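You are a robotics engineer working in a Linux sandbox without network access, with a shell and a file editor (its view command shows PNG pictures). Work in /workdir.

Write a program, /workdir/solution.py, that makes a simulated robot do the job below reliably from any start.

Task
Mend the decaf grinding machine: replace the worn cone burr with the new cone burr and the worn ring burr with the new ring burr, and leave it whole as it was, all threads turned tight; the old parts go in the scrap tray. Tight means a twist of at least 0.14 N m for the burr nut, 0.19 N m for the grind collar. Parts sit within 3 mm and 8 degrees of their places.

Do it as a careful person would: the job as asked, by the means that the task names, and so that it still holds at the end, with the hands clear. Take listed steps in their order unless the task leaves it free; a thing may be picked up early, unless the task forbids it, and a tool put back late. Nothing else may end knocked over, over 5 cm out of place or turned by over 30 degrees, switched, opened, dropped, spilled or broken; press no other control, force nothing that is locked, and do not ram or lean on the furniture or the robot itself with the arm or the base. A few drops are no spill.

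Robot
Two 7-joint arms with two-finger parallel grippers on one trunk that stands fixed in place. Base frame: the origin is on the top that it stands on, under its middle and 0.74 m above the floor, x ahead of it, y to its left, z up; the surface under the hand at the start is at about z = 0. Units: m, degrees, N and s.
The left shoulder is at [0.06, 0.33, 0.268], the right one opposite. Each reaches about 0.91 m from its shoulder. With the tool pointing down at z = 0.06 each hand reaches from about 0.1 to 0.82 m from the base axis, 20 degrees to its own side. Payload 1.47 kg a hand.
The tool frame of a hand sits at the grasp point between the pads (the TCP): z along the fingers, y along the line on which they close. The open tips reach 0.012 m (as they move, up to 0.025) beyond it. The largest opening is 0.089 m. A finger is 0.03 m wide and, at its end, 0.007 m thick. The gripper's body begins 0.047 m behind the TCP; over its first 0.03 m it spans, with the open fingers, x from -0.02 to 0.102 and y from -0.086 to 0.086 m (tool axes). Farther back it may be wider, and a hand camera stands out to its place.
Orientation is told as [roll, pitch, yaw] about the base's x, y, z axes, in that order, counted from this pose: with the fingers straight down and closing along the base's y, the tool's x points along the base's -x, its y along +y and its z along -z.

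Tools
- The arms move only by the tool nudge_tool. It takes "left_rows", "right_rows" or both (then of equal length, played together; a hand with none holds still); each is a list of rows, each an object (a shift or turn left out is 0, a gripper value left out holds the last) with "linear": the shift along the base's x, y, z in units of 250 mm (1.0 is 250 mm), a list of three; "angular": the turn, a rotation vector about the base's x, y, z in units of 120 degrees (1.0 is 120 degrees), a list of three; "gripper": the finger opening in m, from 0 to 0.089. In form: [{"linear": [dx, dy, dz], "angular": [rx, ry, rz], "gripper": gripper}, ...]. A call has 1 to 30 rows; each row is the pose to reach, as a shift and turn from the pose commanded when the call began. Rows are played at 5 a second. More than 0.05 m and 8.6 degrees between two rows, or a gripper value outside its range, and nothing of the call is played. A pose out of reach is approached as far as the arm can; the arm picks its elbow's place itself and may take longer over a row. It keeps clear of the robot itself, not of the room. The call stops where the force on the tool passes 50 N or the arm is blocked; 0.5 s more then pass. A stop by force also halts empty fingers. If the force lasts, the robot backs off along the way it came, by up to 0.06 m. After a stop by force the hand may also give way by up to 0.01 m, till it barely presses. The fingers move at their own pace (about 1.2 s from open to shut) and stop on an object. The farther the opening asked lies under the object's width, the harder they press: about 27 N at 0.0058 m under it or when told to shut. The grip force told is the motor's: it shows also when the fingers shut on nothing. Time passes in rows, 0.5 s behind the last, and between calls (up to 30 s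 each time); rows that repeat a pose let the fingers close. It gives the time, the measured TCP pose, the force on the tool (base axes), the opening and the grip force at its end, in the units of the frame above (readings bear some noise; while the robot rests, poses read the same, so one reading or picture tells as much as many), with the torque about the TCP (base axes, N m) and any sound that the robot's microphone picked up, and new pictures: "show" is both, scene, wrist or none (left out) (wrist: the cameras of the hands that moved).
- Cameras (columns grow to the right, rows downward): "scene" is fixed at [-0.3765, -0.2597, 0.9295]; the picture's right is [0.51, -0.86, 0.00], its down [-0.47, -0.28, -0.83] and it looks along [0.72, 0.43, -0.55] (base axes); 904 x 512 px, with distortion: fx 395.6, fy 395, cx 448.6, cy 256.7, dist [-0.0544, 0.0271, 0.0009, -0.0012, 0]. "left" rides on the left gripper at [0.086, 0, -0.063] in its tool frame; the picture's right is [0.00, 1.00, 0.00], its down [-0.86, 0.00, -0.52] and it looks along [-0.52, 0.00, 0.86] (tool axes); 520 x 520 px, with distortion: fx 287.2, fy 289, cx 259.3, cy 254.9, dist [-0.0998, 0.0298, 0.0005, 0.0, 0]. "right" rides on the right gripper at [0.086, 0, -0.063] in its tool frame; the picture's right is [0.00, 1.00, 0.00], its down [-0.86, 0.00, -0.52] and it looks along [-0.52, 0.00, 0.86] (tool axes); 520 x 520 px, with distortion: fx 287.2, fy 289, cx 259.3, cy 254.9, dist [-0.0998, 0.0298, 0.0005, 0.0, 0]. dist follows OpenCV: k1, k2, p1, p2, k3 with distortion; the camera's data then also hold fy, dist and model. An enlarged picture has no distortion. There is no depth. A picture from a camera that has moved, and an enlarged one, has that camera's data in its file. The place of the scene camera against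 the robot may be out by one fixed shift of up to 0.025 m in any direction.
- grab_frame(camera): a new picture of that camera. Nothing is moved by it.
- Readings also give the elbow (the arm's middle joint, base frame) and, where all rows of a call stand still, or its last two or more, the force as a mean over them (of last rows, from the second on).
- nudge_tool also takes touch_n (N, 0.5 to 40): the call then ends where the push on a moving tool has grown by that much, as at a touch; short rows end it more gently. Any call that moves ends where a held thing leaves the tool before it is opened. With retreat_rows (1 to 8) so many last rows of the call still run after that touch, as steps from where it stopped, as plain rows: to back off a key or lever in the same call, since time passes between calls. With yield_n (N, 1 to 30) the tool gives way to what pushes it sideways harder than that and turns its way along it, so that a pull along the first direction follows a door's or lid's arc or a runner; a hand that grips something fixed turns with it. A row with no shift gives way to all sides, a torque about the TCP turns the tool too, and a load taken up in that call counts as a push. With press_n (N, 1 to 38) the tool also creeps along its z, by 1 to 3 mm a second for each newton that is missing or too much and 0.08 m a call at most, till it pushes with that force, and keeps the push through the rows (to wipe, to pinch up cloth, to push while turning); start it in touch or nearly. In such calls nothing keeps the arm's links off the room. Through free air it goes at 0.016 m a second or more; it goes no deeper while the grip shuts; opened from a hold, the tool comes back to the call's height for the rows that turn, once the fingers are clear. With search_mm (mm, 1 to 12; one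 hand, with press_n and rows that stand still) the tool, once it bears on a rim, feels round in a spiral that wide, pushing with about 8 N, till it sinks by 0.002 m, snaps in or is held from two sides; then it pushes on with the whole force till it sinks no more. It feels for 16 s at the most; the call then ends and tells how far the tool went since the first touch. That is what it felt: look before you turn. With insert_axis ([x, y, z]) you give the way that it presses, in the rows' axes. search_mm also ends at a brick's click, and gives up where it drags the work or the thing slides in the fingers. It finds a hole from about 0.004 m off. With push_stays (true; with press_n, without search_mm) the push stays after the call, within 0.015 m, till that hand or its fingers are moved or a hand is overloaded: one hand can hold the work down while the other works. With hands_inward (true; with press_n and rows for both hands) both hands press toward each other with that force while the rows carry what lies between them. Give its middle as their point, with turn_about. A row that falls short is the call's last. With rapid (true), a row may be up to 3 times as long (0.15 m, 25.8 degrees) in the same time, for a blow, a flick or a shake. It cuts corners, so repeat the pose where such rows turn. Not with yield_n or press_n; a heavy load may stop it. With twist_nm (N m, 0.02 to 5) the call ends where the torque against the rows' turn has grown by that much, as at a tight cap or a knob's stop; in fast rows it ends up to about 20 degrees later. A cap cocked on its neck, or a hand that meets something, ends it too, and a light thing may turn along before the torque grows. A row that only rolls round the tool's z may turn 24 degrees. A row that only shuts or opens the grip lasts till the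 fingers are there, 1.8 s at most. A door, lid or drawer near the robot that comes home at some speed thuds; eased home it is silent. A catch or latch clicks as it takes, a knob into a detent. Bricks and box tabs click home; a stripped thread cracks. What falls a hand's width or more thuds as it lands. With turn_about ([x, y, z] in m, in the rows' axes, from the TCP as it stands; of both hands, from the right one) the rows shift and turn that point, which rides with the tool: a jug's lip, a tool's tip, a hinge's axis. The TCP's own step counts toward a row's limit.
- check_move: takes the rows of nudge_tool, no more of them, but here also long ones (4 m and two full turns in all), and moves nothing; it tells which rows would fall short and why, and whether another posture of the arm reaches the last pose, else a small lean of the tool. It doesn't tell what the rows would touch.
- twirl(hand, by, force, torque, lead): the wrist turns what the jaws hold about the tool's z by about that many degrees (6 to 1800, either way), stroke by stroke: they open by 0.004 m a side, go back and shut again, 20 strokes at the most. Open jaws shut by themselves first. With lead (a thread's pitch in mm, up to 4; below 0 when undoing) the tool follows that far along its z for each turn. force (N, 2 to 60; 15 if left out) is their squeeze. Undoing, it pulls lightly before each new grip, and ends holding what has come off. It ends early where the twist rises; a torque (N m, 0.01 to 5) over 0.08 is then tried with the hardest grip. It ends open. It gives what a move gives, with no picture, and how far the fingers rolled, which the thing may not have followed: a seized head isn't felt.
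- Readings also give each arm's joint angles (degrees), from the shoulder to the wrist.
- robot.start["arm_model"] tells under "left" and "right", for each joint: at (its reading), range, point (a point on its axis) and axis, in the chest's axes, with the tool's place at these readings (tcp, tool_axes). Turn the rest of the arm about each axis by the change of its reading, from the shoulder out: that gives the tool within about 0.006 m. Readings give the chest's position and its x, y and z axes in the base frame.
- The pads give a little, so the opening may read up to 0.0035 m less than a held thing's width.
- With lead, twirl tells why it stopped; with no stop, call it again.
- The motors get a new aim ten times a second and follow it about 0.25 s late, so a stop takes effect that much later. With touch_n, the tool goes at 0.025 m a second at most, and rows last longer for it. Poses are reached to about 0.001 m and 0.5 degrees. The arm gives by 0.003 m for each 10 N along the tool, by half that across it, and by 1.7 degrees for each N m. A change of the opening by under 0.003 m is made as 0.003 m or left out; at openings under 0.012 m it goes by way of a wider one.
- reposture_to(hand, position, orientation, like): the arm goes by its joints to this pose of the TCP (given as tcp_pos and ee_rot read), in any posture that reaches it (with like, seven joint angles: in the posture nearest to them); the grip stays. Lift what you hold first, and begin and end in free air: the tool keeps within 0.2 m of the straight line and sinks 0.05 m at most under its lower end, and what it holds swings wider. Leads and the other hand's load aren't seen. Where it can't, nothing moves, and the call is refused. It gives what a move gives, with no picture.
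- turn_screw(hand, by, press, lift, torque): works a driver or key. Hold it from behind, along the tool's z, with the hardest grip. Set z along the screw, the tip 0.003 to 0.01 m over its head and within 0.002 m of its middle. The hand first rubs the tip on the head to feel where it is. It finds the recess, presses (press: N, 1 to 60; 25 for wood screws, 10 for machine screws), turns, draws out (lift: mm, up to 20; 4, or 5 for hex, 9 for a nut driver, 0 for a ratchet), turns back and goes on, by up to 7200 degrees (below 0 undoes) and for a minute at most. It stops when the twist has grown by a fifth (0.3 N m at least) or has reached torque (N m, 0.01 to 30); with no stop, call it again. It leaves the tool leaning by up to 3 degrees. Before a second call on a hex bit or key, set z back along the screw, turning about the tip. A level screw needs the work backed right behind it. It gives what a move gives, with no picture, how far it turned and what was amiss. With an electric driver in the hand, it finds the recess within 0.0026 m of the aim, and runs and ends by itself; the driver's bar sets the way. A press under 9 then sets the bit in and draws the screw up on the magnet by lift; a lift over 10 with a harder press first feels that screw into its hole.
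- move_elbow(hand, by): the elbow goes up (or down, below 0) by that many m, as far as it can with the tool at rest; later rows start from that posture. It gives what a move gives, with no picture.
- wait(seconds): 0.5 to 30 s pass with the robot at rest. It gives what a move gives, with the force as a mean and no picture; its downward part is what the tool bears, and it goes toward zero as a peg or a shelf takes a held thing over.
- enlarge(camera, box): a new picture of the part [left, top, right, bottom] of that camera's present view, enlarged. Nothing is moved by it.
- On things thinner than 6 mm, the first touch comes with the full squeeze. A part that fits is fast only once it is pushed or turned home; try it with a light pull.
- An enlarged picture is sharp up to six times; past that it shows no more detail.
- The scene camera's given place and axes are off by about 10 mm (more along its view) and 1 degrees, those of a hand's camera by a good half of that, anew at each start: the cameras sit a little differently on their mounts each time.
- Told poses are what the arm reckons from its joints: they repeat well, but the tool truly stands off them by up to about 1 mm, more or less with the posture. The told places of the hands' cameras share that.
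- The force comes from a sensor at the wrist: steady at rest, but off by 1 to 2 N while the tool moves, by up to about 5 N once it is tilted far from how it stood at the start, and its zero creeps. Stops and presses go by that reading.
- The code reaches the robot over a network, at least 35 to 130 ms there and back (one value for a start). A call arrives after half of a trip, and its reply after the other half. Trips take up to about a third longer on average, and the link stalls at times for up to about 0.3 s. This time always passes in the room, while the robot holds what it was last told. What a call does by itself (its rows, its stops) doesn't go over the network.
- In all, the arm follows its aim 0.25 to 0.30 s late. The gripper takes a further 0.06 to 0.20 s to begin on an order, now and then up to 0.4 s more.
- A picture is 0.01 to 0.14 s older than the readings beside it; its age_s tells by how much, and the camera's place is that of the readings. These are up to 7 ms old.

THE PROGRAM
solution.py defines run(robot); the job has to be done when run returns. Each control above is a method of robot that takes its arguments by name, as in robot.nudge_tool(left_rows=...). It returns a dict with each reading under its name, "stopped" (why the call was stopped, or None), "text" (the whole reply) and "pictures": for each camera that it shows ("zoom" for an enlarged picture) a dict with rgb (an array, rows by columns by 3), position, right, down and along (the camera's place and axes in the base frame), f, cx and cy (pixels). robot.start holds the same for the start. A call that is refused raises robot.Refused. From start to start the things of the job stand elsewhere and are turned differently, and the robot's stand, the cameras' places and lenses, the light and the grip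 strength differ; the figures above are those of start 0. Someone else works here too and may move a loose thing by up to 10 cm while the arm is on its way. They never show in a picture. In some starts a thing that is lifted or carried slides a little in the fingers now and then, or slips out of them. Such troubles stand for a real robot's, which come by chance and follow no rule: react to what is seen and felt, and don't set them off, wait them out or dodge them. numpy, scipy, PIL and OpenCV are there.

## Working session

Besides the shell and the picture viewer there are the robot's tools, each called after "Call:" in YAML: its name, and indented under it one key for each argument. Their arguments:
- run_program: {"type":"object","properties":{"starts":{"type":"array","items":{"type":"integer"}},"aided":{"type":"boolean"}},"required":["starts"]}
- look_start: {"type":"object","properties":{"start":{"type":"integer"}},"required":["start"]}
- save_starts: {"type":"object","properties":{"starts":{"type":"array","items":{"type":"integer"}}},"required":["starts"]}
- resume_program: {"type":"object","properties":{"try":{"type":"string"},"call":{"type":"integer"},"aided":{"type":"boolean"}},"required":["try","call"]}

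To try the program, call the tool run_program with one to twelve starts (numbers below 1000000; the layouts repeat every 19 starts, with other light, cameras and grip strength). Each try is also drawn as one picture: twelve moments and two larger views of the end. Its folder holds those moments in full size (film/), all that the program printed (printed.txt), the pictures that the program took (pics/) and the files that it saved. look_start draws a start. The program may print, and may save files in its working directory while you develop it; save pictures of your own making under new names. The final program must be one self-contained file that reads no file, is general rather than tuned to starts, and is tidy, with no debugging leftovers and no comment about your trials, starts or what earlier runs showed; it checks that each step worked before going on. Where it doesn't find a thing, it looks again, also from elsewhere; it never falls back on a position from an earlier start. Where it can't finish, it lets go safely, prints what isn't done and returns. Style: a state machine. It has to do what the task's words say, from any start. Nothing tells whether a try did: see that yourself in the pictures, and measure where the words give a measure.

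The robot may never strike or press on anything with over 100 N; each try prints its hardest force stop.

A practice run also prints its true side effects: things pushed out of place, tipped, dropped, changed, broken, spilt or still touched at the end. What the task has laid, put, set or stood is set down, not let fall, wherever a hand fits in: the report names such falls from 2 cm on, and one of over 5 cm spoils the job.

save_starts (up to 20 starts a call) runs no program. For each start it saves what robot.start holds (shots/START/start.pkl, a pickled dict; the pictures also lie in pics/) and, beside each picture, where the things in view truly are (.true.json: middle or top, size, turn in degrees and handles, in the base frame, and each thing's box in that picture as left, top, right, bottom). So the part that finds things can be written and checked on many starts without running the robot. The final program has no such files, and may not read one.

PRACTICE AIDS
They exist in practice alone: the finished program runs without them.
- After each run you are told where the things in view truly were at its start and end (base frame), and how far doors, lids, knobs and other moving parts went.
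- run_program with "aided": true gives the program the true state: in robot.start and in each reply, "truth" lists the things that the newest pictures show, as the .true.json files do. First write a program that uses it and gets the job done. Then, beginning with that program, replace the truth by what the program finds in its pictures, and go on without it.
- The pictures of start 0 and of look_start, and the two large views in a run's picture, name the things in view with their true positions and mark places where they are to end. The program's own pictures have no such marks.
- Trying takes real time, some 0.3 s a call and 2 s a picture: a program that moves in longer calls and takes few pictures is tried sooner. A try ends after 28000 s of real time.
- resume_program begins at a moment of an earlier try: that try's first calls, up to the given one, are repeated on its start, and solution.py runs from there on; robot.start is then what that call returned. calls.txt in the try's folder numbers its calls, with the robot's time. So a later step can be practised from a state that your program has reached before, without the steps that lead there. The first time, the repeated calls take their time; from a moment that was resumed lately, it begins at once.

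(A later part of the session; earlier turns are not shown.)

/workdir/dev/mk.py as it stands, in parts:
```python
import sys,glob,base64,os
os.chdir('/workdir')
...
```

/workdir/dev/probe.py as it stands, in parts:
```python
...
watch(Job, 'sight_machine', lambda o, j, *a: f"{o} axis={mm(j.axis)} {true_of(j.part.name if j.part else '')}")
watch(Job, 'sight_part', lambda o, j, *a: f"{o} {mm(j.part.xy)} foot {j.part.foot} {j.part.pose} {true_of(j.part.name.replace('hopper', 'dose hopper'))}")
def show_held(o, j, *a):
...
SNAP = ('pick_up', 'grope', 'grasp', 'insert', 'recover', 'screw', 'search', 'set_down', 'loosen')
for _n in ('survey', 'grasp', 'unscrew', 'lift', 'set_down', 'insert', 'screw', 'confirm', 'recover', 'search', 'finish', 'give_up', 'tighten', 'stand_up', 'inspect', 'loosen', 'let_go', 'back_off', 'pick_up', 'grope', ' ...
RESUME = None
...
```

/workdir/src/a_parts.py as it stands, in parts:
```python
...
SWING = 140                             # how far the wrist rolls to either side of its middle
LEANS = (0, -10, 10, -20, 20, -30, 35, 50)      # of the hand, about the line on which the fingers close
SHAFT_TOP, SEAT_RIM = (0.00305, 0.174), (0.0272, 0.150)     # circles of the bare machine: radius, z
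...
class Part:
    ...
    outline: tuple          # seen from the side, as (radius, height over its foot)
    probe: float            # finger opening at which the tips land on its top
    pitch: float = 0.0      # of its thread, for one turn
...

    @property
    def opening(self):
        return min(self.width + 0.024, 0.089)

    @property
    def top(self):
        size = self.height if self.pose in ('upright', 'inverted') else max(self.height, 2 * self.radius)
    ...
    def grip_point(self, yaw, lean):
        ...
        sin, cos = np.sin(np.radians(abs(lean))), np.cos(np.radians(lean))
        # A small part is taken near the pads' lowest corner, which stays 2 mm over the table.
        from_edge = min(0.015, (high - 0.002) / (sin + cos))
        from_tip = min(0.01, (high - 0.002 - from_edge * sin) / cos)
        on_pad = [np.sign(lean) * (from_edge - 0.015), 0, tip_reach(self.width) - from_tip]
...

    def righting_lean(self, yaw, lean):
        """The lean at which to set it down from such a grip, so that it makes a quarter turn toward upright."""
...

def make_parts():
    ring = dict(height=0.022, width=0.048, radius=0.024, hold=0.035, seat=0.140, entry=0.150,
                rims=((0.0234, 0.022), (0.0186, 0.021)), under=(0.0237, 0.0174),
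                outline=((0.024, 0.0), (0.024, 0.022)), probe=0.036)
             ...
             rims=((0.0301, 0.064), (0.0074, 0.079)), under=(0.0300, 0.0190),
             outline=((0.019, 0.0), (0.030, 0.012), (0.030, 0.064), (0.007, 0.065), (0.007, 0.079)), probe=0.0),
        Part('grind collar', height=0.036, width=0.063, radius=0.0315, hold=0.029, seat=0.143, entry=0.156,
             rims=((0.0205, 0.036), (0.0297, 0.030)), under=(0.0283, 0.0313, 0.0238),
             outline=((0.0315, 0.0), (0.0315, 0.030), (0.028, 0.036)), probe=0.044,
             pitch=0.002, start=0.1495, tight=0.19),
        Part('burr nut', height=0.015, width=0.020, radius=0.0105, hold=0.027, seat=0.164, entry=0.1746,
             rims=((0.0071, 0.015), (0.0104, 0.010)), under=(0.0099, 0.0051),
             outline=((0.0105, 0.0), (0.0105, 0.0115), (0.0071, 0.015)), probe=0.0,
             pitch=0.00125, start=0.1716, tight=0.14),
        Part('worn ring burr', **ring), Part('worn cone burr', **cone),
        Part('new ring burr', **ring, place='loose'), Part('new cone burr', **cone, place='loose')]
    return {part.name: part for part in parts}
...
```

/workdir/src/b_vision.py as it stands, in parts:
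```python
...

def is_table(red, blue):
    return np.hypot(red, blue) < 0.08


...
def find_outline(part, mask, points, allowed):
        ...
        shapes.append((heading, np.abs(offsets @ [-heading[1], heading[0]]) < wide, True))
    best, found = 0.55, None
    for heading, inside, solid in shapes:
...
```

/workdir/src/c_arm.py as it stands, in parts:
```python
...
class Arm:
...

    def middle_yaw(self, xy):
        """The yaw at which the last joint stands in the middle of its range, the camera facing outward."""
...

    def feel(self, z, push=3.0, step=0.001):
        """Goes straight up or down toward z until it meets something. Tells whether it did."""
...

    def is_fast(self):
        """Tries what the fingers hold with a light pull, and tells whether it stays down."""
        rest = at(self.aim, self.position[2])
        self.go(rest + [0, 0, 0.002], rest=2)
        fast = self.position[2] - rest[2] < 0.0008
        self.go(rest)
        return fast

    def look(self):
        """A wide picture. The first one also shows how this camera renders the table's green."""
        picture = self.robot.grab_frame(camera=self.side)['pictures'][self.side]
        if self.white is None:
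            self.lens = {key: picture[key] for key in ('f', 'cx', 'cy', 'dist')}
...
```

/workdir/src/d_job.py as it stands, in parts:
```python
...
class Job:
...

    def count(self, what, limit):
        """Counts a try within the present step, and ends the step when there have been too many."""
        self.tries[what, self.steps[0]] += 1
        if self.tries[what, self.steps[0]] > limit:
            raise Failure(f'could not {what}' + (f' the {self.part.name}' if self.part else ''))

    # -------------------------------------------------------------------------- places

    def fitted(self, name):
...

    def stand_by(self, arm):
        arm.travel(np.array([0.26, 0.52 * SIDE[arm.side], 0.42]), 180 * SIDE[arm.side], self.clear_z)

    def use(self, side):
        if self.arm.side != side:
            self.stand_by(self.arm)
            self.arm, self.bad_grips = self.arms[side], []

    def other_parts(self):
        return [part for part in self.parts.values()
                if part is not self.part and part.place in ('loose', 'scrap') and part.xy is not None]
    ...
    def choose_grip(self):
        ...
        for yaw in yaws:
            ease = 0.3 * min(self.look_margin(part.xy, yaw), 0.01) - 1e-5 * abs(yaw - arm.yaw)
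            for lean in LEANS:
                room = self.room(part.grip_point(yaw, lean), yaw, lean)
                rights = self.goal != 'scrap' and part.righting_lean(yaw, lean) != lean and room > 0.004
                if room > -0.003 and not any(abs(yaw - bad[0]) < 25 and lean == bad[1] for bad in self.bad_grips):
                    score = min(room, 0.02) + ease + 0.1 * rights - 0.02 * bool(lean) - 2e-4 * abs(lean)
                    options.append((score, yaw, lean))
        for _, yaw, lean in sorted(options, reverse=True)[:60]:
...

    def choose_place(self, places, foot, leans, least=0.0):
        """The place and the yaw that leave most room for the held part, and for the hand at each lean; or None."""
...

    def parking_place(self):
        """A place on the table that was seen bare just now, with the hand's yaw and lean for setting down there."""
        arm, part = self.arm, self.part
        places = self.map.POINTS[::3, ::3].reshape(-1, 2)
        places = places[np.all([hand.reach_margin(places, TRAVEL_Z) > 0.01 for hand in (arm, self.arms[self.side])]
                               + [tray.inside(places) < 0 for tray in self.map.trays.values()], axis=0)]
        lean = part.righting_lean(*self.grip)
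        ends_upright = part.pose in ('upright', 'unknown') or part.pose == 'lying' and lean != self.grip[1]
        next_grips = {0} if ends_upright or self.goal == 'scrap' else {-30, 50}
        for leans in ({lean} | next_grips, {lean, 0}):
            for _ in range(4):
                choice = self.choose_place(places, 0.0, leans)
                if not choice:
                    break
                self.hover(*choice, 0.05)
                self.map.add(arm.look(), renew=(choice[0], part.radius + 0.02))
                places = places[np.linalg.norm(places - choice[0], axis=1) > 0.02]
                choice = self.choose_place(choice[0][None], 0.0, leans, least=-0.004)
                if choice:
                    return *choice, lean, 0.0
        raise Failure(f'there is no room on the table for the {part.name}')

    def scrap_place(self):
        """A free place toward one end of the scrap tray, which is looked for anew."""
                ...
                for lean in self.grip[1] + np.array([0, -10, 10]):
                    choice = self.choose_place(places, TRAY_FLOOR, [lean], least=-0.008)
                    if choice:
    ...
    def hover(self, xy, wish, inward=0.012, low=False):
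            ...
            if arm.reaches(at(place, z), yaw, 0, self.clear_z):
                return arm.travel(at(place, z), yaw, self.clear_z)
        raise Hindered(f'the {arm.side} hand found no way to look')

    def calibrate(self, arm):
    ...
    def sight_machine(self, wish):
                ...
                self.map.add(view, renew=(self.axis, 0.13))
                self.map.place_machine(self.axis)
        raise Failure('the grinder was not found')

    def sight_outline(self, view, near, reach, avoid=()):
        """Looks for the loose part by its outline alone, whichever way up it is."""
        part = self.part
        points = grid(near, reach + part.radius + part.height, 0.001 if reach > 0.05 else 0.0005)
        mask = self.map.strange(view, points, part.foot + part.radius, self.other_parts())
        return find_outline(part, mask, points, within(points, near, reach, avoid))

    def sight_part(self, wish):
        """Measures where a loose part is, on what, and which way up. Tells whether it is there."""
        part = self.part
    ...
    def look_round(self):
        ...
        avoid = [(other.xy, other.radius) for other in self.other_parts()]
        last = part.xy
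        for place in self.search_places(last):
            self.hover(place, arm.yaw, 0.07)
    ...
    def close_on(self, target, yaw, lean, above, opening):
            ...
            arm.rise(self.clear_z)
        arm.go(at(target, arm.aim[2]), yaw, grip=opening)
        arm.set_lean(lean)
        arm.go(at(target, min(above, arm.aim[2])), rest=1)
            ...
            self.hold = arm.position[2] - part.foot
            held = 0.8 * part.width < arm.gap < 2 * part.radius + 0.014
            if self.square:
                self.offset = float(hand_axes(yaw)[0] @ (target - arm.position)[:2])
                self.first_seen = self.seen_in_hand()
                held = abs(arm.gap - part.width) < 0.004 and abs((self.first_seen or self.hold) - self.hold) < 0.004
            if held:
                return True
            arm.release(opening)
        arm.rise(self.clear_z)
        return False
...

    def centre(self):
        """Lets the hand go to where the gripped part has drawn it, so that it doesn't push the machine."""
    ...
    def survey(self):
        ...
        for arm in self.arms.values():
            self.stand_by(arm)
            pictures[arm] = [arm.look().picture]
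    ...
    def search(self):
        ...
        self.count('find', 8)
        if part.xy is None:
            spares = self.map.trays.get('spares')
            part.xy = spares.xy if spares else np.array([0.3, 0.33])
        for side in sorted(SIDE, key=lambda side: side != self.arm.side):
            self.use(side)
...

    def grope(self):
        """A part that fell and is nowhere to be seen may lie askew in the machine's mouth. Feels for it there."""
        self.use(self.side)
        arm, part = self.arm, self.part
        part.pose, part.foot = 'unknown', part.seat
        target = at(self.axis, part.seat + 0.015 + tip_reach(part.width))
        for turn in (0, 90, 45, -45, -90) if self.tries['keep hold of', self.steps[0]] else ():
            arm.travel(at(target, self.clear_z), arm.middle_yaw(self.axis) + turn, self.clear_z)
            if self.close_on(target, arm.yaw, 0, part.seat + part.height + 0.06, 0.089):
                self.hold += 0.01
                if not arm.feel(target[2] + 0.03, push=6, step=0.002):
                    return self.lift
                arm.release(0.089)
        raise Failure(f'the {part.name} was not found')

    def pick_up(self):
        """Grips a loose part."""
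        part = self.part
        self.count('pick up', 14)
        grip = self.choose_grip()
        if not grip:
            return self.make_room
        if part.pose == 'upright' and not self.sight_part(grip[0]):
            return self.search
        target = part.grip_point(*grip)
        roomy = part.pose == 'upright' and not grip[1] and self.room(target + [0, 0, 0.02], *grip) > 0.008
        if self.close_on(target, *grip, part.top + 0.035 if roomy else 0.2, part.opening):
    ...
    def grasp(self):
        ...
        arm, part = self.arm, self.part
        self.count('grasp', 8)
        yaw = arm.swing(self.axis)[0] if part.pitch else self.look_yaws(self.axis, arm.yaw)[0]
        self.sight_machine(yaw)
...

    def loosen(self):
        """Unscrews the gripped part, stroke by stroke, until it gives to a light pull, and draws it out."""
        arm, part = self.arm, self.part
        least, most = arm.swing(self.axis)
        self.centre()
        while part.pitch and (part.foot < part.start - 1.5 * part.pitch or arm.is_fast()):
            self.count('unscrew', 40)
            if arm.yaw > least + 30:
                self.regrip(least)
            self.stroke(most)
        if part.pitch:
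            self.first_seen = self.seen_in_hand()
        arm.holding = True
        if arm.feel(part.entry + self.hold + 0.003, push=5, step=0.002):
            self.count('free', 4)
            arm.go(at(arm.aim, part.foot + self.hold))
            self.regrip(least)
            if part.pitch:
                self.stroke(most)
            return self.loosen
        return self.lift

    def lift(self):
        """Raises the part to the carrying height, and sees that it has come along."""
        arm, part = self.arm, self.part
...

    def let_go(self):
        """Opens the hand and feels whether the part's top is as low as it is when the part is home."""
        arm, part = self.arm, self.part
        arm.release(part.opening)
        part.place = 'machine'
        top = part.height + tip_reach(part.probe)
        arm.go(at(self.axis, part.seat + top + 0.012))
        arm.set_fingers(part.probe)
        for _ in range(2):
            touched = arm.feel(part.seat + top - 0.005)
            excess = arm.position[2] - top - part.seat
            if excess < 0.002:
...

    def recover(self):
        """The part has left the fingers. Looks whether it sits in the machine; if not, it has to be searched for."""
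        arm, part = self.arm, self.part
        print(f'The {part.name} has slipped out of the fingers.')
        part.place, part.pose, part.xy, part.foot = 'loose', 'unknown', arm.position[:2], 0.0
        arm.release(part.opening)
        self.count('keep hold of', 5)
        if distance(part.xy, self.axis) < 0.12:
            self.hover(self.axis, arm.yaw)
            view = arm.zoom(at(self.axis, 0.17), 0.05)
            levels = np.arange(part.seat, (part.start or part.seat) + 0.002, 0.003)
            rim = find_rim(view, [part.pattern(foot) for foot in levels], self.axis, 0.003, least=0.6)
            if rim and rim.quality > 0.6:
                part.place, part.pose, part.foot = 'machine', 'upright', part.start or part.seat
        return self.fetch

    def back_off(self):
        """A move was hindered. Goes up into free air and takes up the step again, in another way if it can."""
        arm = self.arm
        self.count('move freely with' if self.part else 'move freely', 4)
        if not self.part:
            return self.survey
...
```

```bash
cd /workdir; cp -r src tmp/src_v3; cat > dev/ed.py <<'E'
A,B,C,D=[f'/workdir/src/{x}.py' for x in ('a_parts','b_vision','c_arm','d_job')]
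def sub(f,a,b,n=1):
    s=open(f).read(); assert s.count(a)==n,(f,a,s.count(a))
    open(f,'w').write(s.replace(a,b))
def method(f,name,new):
    """replaces a method or function"""
    import re
    s=open(f).read(); m=re.search(r'^( *)def %s\(.*?\n(?=\n\1(?:def |@|# --|class )|\n\n|\Z)'%name,s,re.S|re.M); assert m,name
    open(f,'w').write(s[:m.start()]+new.lstrip('\n')+s[m.end():])
E
cd dev; python3 - <<'E'
from ed import *
sub(A,"""    probe: float            # finger""","""    tint: tuple             # its redness and blueness, counted from the table's green
    probe: float            # finger""")
sub(A,"rims=((0.0234, 0.022), (0.0186, 0.021))","rims=((0.0237, 0.022), (0.0186, 0.021))")
sub(A,"def make_parts():\n","def make_parts():\n    grey, rust, brass, wood = (0.16, 0.11), (0.52, -0.42), (0.36, -0.74), (0.45, -0.11)\n")
sub(A,"""(0.007, 0.065), (0.007, 0.079)), probe=0.0),""","""(0.007, 0.065), (0.007, 0.079)),
             tint=wood, probe=0.0),""")
sub(A,"""height=0.036, width=0.063, radius=0.0315, hold=0.029, seat=0.143, entry=0.156,
             rims=((0.0205, 0.036), (0.0297, 0.030)), under=(0.0283, 0.0313, 0.0238),
             outline=((0.0315, 0.0), (0.0315, 0.030), (0.028, 0.036)), probe=0.044,
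""","""height=0.036, width=0.057, radius=0.0315, hold=0.0395, seat=0.143, entry=0.156,
             rims=((0.0205, 0.036), (0.028, 0.036)), under=(0.0283, 0.0313, 0.0238),
             outline=((0.0315, 0.0), (0.0315, 0.015), (0.0285, 0.016), (0.0285, 0.036)), tint=grey, probe=0.044,
""")
sub(A,"(0.0071, 0.015)), probe=0.0,","(0.0071, 0.015)), tint=brass, probe=0.0,")
sub(A,"""Part('worn ring burr', **ring), Part('worn cone burr', **cone),
        Part('new ring burr', **ring, place='loose'), Part('new cone burr', **cone, place='loose')]""","""Part('worn ring burr', **ring, tint=rust), Part('new ring burr', **ring, tint=grey, place='loose'),
        Part('worn cone burr', **cone, tint=rust), Part('new cone burr', **cone, tint=grey, place='loose')]""")
sub(A,"""        # A small part is taken near the pads' lowest corner, which stays 2 mm over the table.
        from_edge = min(0.015, (high - 0.002) / (sin + cos))
        from_tip = min(0.01, (high - 0.002 - from_edge * sin) / cos)""","""        # A small part is taken near the pads' lowest corner, which stays just over the table.
        from_edge = min(0.015, (high - 0.003) / (sin + cos))
        from_tip = min(0.01, (high - 0.003 - from_edge * sin) / cos)""")
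method(A,'righting_lean','''
    def along(self, yaw):
        """1 or -1 if it lies along the pads, with its top toward the camera's side of the hand or away; else 0."""
        share = self.heading @ hand_axes(yaw)[0] if self.pose == 'lying' else 0.0
        return np.sign(share) * (abs(share) > 0.99)

    def righting_leans(self, yaw, lean):
        """The leans at which it can be set down from such a grip so that it tips toward upright, the surest first."""
        if self.pose == 'inverted':
            return [end for end in LEANS if abs(end - lean) >= 80]
        ends = [end for end in LEANS if (end - lean) * self.along(yaw) >= 55]
        return sorted(ends, key=lambda end: -abs(end - lean))
''')
sub(A,"LEANS = (","REST_JOINTS = [-43, -38, 0, 116, 0, 102, -43]   # of an arm that stands by, its elbow straight up\nLEANS = (")

sub(B,'''

def is_table(''','''
    def tint_share(self, part, points, z):
        """For each point of a grid, how much of a square of the part's size round it has the part's tint."""
        red, blue = self.tint(points, z)
        mask = (np.hypot(red - part.tint[0], blue - part.tint[1]) < 0.12) & self.covers(points, z)
        size = 2 * round(part.radius / (points[1, 0, 0] - points[0, 0, 0])) + 1
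        return cv2.blur(mask.astype('f4'), (size, size), borderType=cv2.BORDER_CONSTANT)


def is_table(''')
sub(B,"best, found = 0.55, None","best, found = 0.4, None")

method(C,'is_fast','''
    def is_fast(self):
        """Tries what the fingers hold with a light pull, and tells whether it stays down."""
        rest, force = at(self.aim, self.position[2]), self.force[2]
        for lift in (0.002, 0.0035, 0.005):
            self.go(rest + [0, 0, lift], rest=2)
            fast = self.position[2] - rest[2] < 0.001
            if not fast or self.force[2] < min(force, 0.0) - 3.5:
                break
        self.go(rest)
        return fast
''')
sub(C,'''    def middle_yaw(''','''    @property
    def twisted(self):
        """Whether the elbow has wandered round to the side, where the arm reaches less."""
        return abs(self.read('joint angles')[2]) > 60

    def middle_yaw(''')
sub(C,'''    def feel(self''','''    def stand_by(self, over):
        """Goes to its place at the side of the table, and brings its elbow up again there."""
        self.travel(np.array([0.26, 0.52 * SIDE[self.side], 0.42]), 180 * SIDE[self.side], over)
        if self.twisted:
            with suppress(self.robot.Refused):
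                self.call('reposture_to', hand=self.side, position=list(self.aim), orientation=[0, 0, 180],
                          like=REST_JOINTS)
                self.sync()

    def feel(self''')

sub(D,'''    def stand_by(self, arm):
        arm.travel(np.array([0.26, 0.52 * SIDE[arm.side], 0.42]), 180 * SIDE[arm.side], self.clear_z)

''','')
method(D,'use','''
    def use(self, side):
        """Makes a hand the working one, with the other out of its way."""
        if self.arm.side != side or self.arm.twisted:
            self.arm.stand_by(self.clear_z)
            self.arm, self.bad_grips = self.arms[side], []
''')
s=open(D).read().replace("self.stand_by(arm)","arm.stand_by(self.clear_z)"); open(D,'w').write(s)
method(D,'count','''
    def count(self, what, limit):
        """Counts a try within the present step, and ends the step when there have been too many."""
        tries = self.tries[what, self.steps[0]] = self.tries[what, self.steps[0]] + 1
        if tries > limit:
            raise Failure(f'could not {what}' + (f' the {self.part.name}' if self.goal else ''))
        return tries
''')
sub(D,"""                rights = self.goal != 'scrap' and part.righting_lean(yaw, lean) != lean and room > 0.004
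                if room > -0.003 and not any(abs(yaw - bad[0]) < 25 and lean == bad[1] for bad in self.bad_grips):
                    score = min(room, 0.02) + ease + 0.1 * rights - 0.02 * bool(lean) - 2e-4 * abs(lean)
""","""                ways = len(part.righting_leans(yaw, lean)) if self.goal != 'scrap' and room > 0 else 0
                if room > -0.003 and not any(abs(yaw - bad[0]) < 25 and lean == bad[1] for bad in self.bad_grips):
                    score = min(room, 0.02) + ease + 0.05 * min(ways, 2) - 0.02 * bool(lean) - 2e-4 * abs(lean)
""")
sub(D,"""- 1e-5 * abs(yaw - arm.yaw)
            for lean""","""- 1e-5 * abs(yaw - arm.yaw)
            ease += 0.04 * abs(part.along(yaw))
            for lean""")
sub(D,"def choose_place(self, places, foot, leans, least=0.0):","def choose_place(self, places, foot, leans, least):")
method(D,'parking_place','''
    def parking_place(self):
        """A place on the table that was seen bare just now, with the hand's yaw and lean for setting down there.

        A part that isn't upright is tipped toward upright, or at least brought to where that can be done next.
        """
        arm, part = self.arm, self.part
        places = self.map.POINTS[::3, ::3].reshape(-1, 2)
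        places = places[np.all([hand.reach_margin(places, TRAVEL_Z) > 0.01 for hand in (arm, self.arms[self.side])]
                               + [tray.inside(places) < 0 for tray in self.map.trays.values()], axis=0)]
        turning = () if part.pose == 'upright' else (-20, 35) if part.pose == 'lying' else (-30, 50)
        plans = [(lean, () if part.pose == 'lying' else turning) for lean in part.righting_leans(*self.grip)]
        for lean, later in plans + [(self.grip[1], turning), (self.grip[1], ())]:
            for _ in range(4):
                choice = self.choose_place(places, 0.0, {lean, 0, *later}, -0.003)
                if not choice:
                    break
                self.hover(*choice, 0.05)
                self.map.add(arm.look(), renew=(choice[0], part.radius + 0.02))
                if self.map.clearance(at(choice[0], 0.0), self.other_parts()) > part.radius + 0.005:
                    return *choice, lean, 0.0
        raise Failure(f'there is no room on the table for the {part.name}')
''')
sub(D,"[lean], least=-0.008)","[lean], -0.008)")
sub(D,"""                return arm.travel(at(place, z), yaw, self.clear_z)
        raise Hindered(f'the {arm.side} hand found no way to look')
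""","""                arm.travel(at(place, z), yaw, self.clear_z)
                break
""")
method(D,'sight_outline','''
    def sight_outline(self, view, near, reach, avoid=()):
        """Looks for the loose part by its tint and outline, whichever way up it is."""
        part = self.part
        z = part.foot + part.radius
        points = grid(near, reach + part.radius + part.height, 0.001 if reach > 0.05 else 0.0005)
        allowed = within(points, near, reach, avoid) & (view.tint_share(part, points, z) > 0.08)
        return find_outline(part, self.map.strange(view, points, z, self.other_parts()), points, allowed)
''')
method(D,'sight_pose' if False else 'sight_part','''
    def sight_pose(self, view):
        """Which way up the loose part is, with its middle and the heading of its top; or None if it isn't seen."""
        part = self.part
        if part.pose == 'upright':
            rim = find_rim(view, [part.pattern(part.foot)], part.xy, 0.01, least=0.55)
            return ('upright', rim.xy, None) if rim and rim.quality > 0.5 else None
        xy, heading = self.sight_outline(view, part.xy, 0.025) or (part.xy, None)
        top, under = (find_rim(view, [part.pattern(part.foot, pose)], xy, 0.012, least=least)
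                      for pose, least in (('upright', 0.68), ('inverted', 0.5)))
        if top and not (under and under.score > top.score):
            return 'upright', top.xy, None
        if under and under.score + 0.3 * under.quality > 0.82:
            return 'inverted', under.xy, None
        return None if heading is None else ('lying', xy, heading)

    def sight_part(self, wish):
        """Measures where a loose part is, on what, and which way up. Tells whether it is there."""
        part = self.part
        known, z = part.pose == 'upright', part.foot + part.rims[0][1]
        self.hover(part.xy, wish, low=known)
        view = self.arm.zoom(at(part.xy, z), part.radius + (0.016 if known else 0.04))
        around = part.xy + (part.radius + np.array([0.008, 0.01, 0.012]))[:, None, None] * circle(60)
        tint = view.tint(around, 0.0)
        part.foot = TRAY_FLOOR if (is_blue(*tint) | is_red(*tint)).mean() > 0.5 else 0.0
        seen = self.sight_pose(view)
        if not seen or view.tint_share(part, grid(seen[1], part.radius, 0.0005), z).max() < 0.08:
            return False
        part.pose, part.xy, part.heading = seen
        return True
''')
sub(D,"""        last = part.xy
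        for place in self.search_places(last):""","""        last, spares = part.xy, self.map.trays.get('spares')
        for place in self.search_places(last if last is not None else spares.xy if spares else [0.3, 0.33]):""")
sub(D,"""        arm.go(at(target, arm.aim[2]), yaw, grip=opening)
""","""        arm.go(at(target, min(arm.aim[2], self.clear_z)), yaw, grip=opening)
""")
sub(D,"""            held = 0.8 * part.width < arm.gap < 2 * part.radius + 0.014
            if self.square:""","""            if self.square:""")
sub(D,"""- self.hold) < 0.004
            if held:""","""- self.hold) < 0.004
            else:
                arm.held_gap = min(part.width, part.height)
                held = arm.held_gap - 0.003 < arm.gap < 2 * part.radius + 0.014
            if held:""")
sub(D,'''    def centre(self):''','''    def feel_top(self, above):
        """Feels by how much the part's top stands higher than when it is home; None if it isn't in the machine."""
        arm, part = self.arm, self.part
        home = part.seat + part.height + tip_reach(part.probe)
        arm.go(at(self.axis, home + above))
        arm.set_fingers(part.probe)
        for _ in range(2):
            touched = arm.feel(home - 0.005)
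            excess = arm.position[2] - home
            if excess < 0.002:
                break
        arm.rise(self.clear_z)
        return excess if touched and excess > -0.003 else None

    def centre(self):''')
sub(D,'''        self.map.place_machine(self.axis)
        return self.next_step
''','''        self.map.place_machine(self.axis)
        return self.find_spares

    def find_spares(self):
        """Looks where the new burrs are, so that they are kept clear of and never taken for a part that fell."""
        self.use('left')
        for name in ('new ring burr', 'new cone burr'):
            self.part = self.parts[name]
            self.look_round()
        return self.next_step
''')
sub(D,"""        if part.xy is None:
            spares = self.map.trays.get('spares')
            part.xy = spares.xy if spares else np.array([0.3, 0.33])
""","")
method(D,'grope','''
    def grope(self):
        """A part that fell may lie askew on top of the machine. Aims at its tint there, and takes it by feel."""
        self.use(self.side)
        arm, part = self.arm, self.part
        if not self.tries['keep hold of', self.steps[0]] or self.count('feel for', 3) > 2:
            raise Failure(f'the {part.name} was not found')
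        part.pose, part.foot = 'unknown', MACHINE[1][3]
        points = grid(self.axis, 0.09, 0.001)
        on_top = np.any([box.inside(points) > 0 for box in self.map.machine[1:3]], axis=0)
        for turn in (0, 90, 45, -45):
            self.hover(self.axis, arm.yaw)
            share = arm.zoom(at(self.axis, 0.16), 0.09).tint_share(part, points, 0.165) * on_top
            if share.max() < 0.1:
                break
            xy = points[share > 0.8 * share.max()].mean(0)
            outward = np.degrees(np.arctan2(*(xy - self.axis)[::-1])) + turn
            yaw = arm.middle_yaw(xy) + (outward - arm.middle_yaw(xy) + 90) % 180 - 90
            tips = SEAT_RIM[1] + 0.003 if distance(xy, self.axis) < 0.045 else part.foot + 0.003
            target = at(xy, tips + tip_reach(part.width))
            if self.close_on(target, yaw, 0, target[2] + part.height + 0.04, min(part.opening + 0.02, 0.089)):
                if not arm.feel(target[2] + 0.03, push=6, step=0.002):
                    return self.lift
                arm.release(0.089)
        return self.search
''')
sub(D,"""        self.count('grasp', 8)
""","""        if self.count('grasp', 9) % 3 == 0 and self.tries['keep hold of', self.steps[0]]:
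            part.place, part.pose = 'loose', 'unknown'
            return self.grope
""")
method(D,'loosen','''
    def loosen(self):
        """Unscrews the gripped part, stroke by stroke, until it gives to a light pull, and draws it out."""
        arm, part = self.arm, self.part
        least, most = arm.swing(self.axis)
        self.centre()
        if part.pitch and part.foot >= part.start:
            # Caught at the very start of its thread, it can be turned back only after it has been turned in.
            self.regrip(most)
            self.stroke(least)
        while part.pitch and (part.foot < part.start - 1.5 * part.pitch or arm.is_fast()):
            self.count('unscrew', 40)
            if arm.yaw > least + 30:
                self.regrip(least)
            self.stroke(most)
        if part.pitch:
            self.first_seen = self.seen_in_hand()
        arm.holding = True
        if arm.feel(part.entry + self.hold + 0.003, push=min(4 + 2 * self.count('free', 8), 15), step=0.002):
            arm.go(at(arm.aim, part.foot + self.hold))
            self.regrip(least)
            return self.loosen
        return self.lift
''')
method(D,'let_go','''
    def let_go(self):
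        """Opens the hand and feels whether the part's top is as low as it is when the part is home."""
        part = self.part
        self.arm.release(part.opening)
        excess = self.feel_top(0.012)
        if excess is None:
            raise Dropped
        part.place, part.foot = 'machine', part.seat if excess < 0.002 else part.seat + excess
        return self.step_done if excess < 0.002 else self.grasp
''')
method(D,'recover','''
    def recover(self):
        """The part has left the fingers. Feels whether it is in the machine; if not, it has to be searched for."""
        arm, part = self.arm, self.part
        print(f'The {part.name} has slipped out of the fingers.')
        part.place, part.pose, part.xy, part.foot = 'loose', 'unknown', arm.position[:2], 0.0
        arm.release(part.opening)
        self.count('keep hold of', 5)
        if distance(part.xy, self.axis) < 0.12:
            arm.travel(at(self.axis, self.clear_z), self.look_yaws(self.axis, arm.yaw)[0], self.clear_z)
            excess = self.feel_top(0.04)
            foot = part.start or part.seat
            if excess is not None and part.seat + excess > foot + 0.002:
                return self.grope
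            if excess is not None:
                part.place, part.pose, part.foot = 'machine', 'upright', foot
        return self.fetch
''')
sub(D,"""        self.count('move freely with' if self.part else 'move freely', 4)
        if not self.part:""","""        self.count('move freely with' if self.goal else 'move freely', 6)
        if not self.goal:""")
P='/workdir/dev/probe.py'
sub(P,"'make_room')","'make_room', 'find_spares')")
E
cd ..; python3 dev/mk.py dev/x_drop.py; awk 'length>120' src/*.py; diff <(grep -h "^ *def " tmp/src_v3/*.py) <(grep -h "^ *def " src/*.py)
```

```text
lines 1557
6c6,7
<     def righting_lean(self, yaw, lean):
---
>     def along(self, yaw):
>     def righting_leans(self, yaw, lean):
23a25
>     def tint_share(self, part, points, z):
53a56
>     def twisted(self):
67a71
>     def stand_by(self, over):
82d85
<     def stand_by(self, arm):
90c93
<     def choose_place(self, places, foot, leans, least=0.0):
---
>     def choose_place(self, places, foot, leans, least):
98a102
>     def sight_pose(self, view):
105a110
>     def feel_top(self, above):
109a115
>     def find_spares(self):
```

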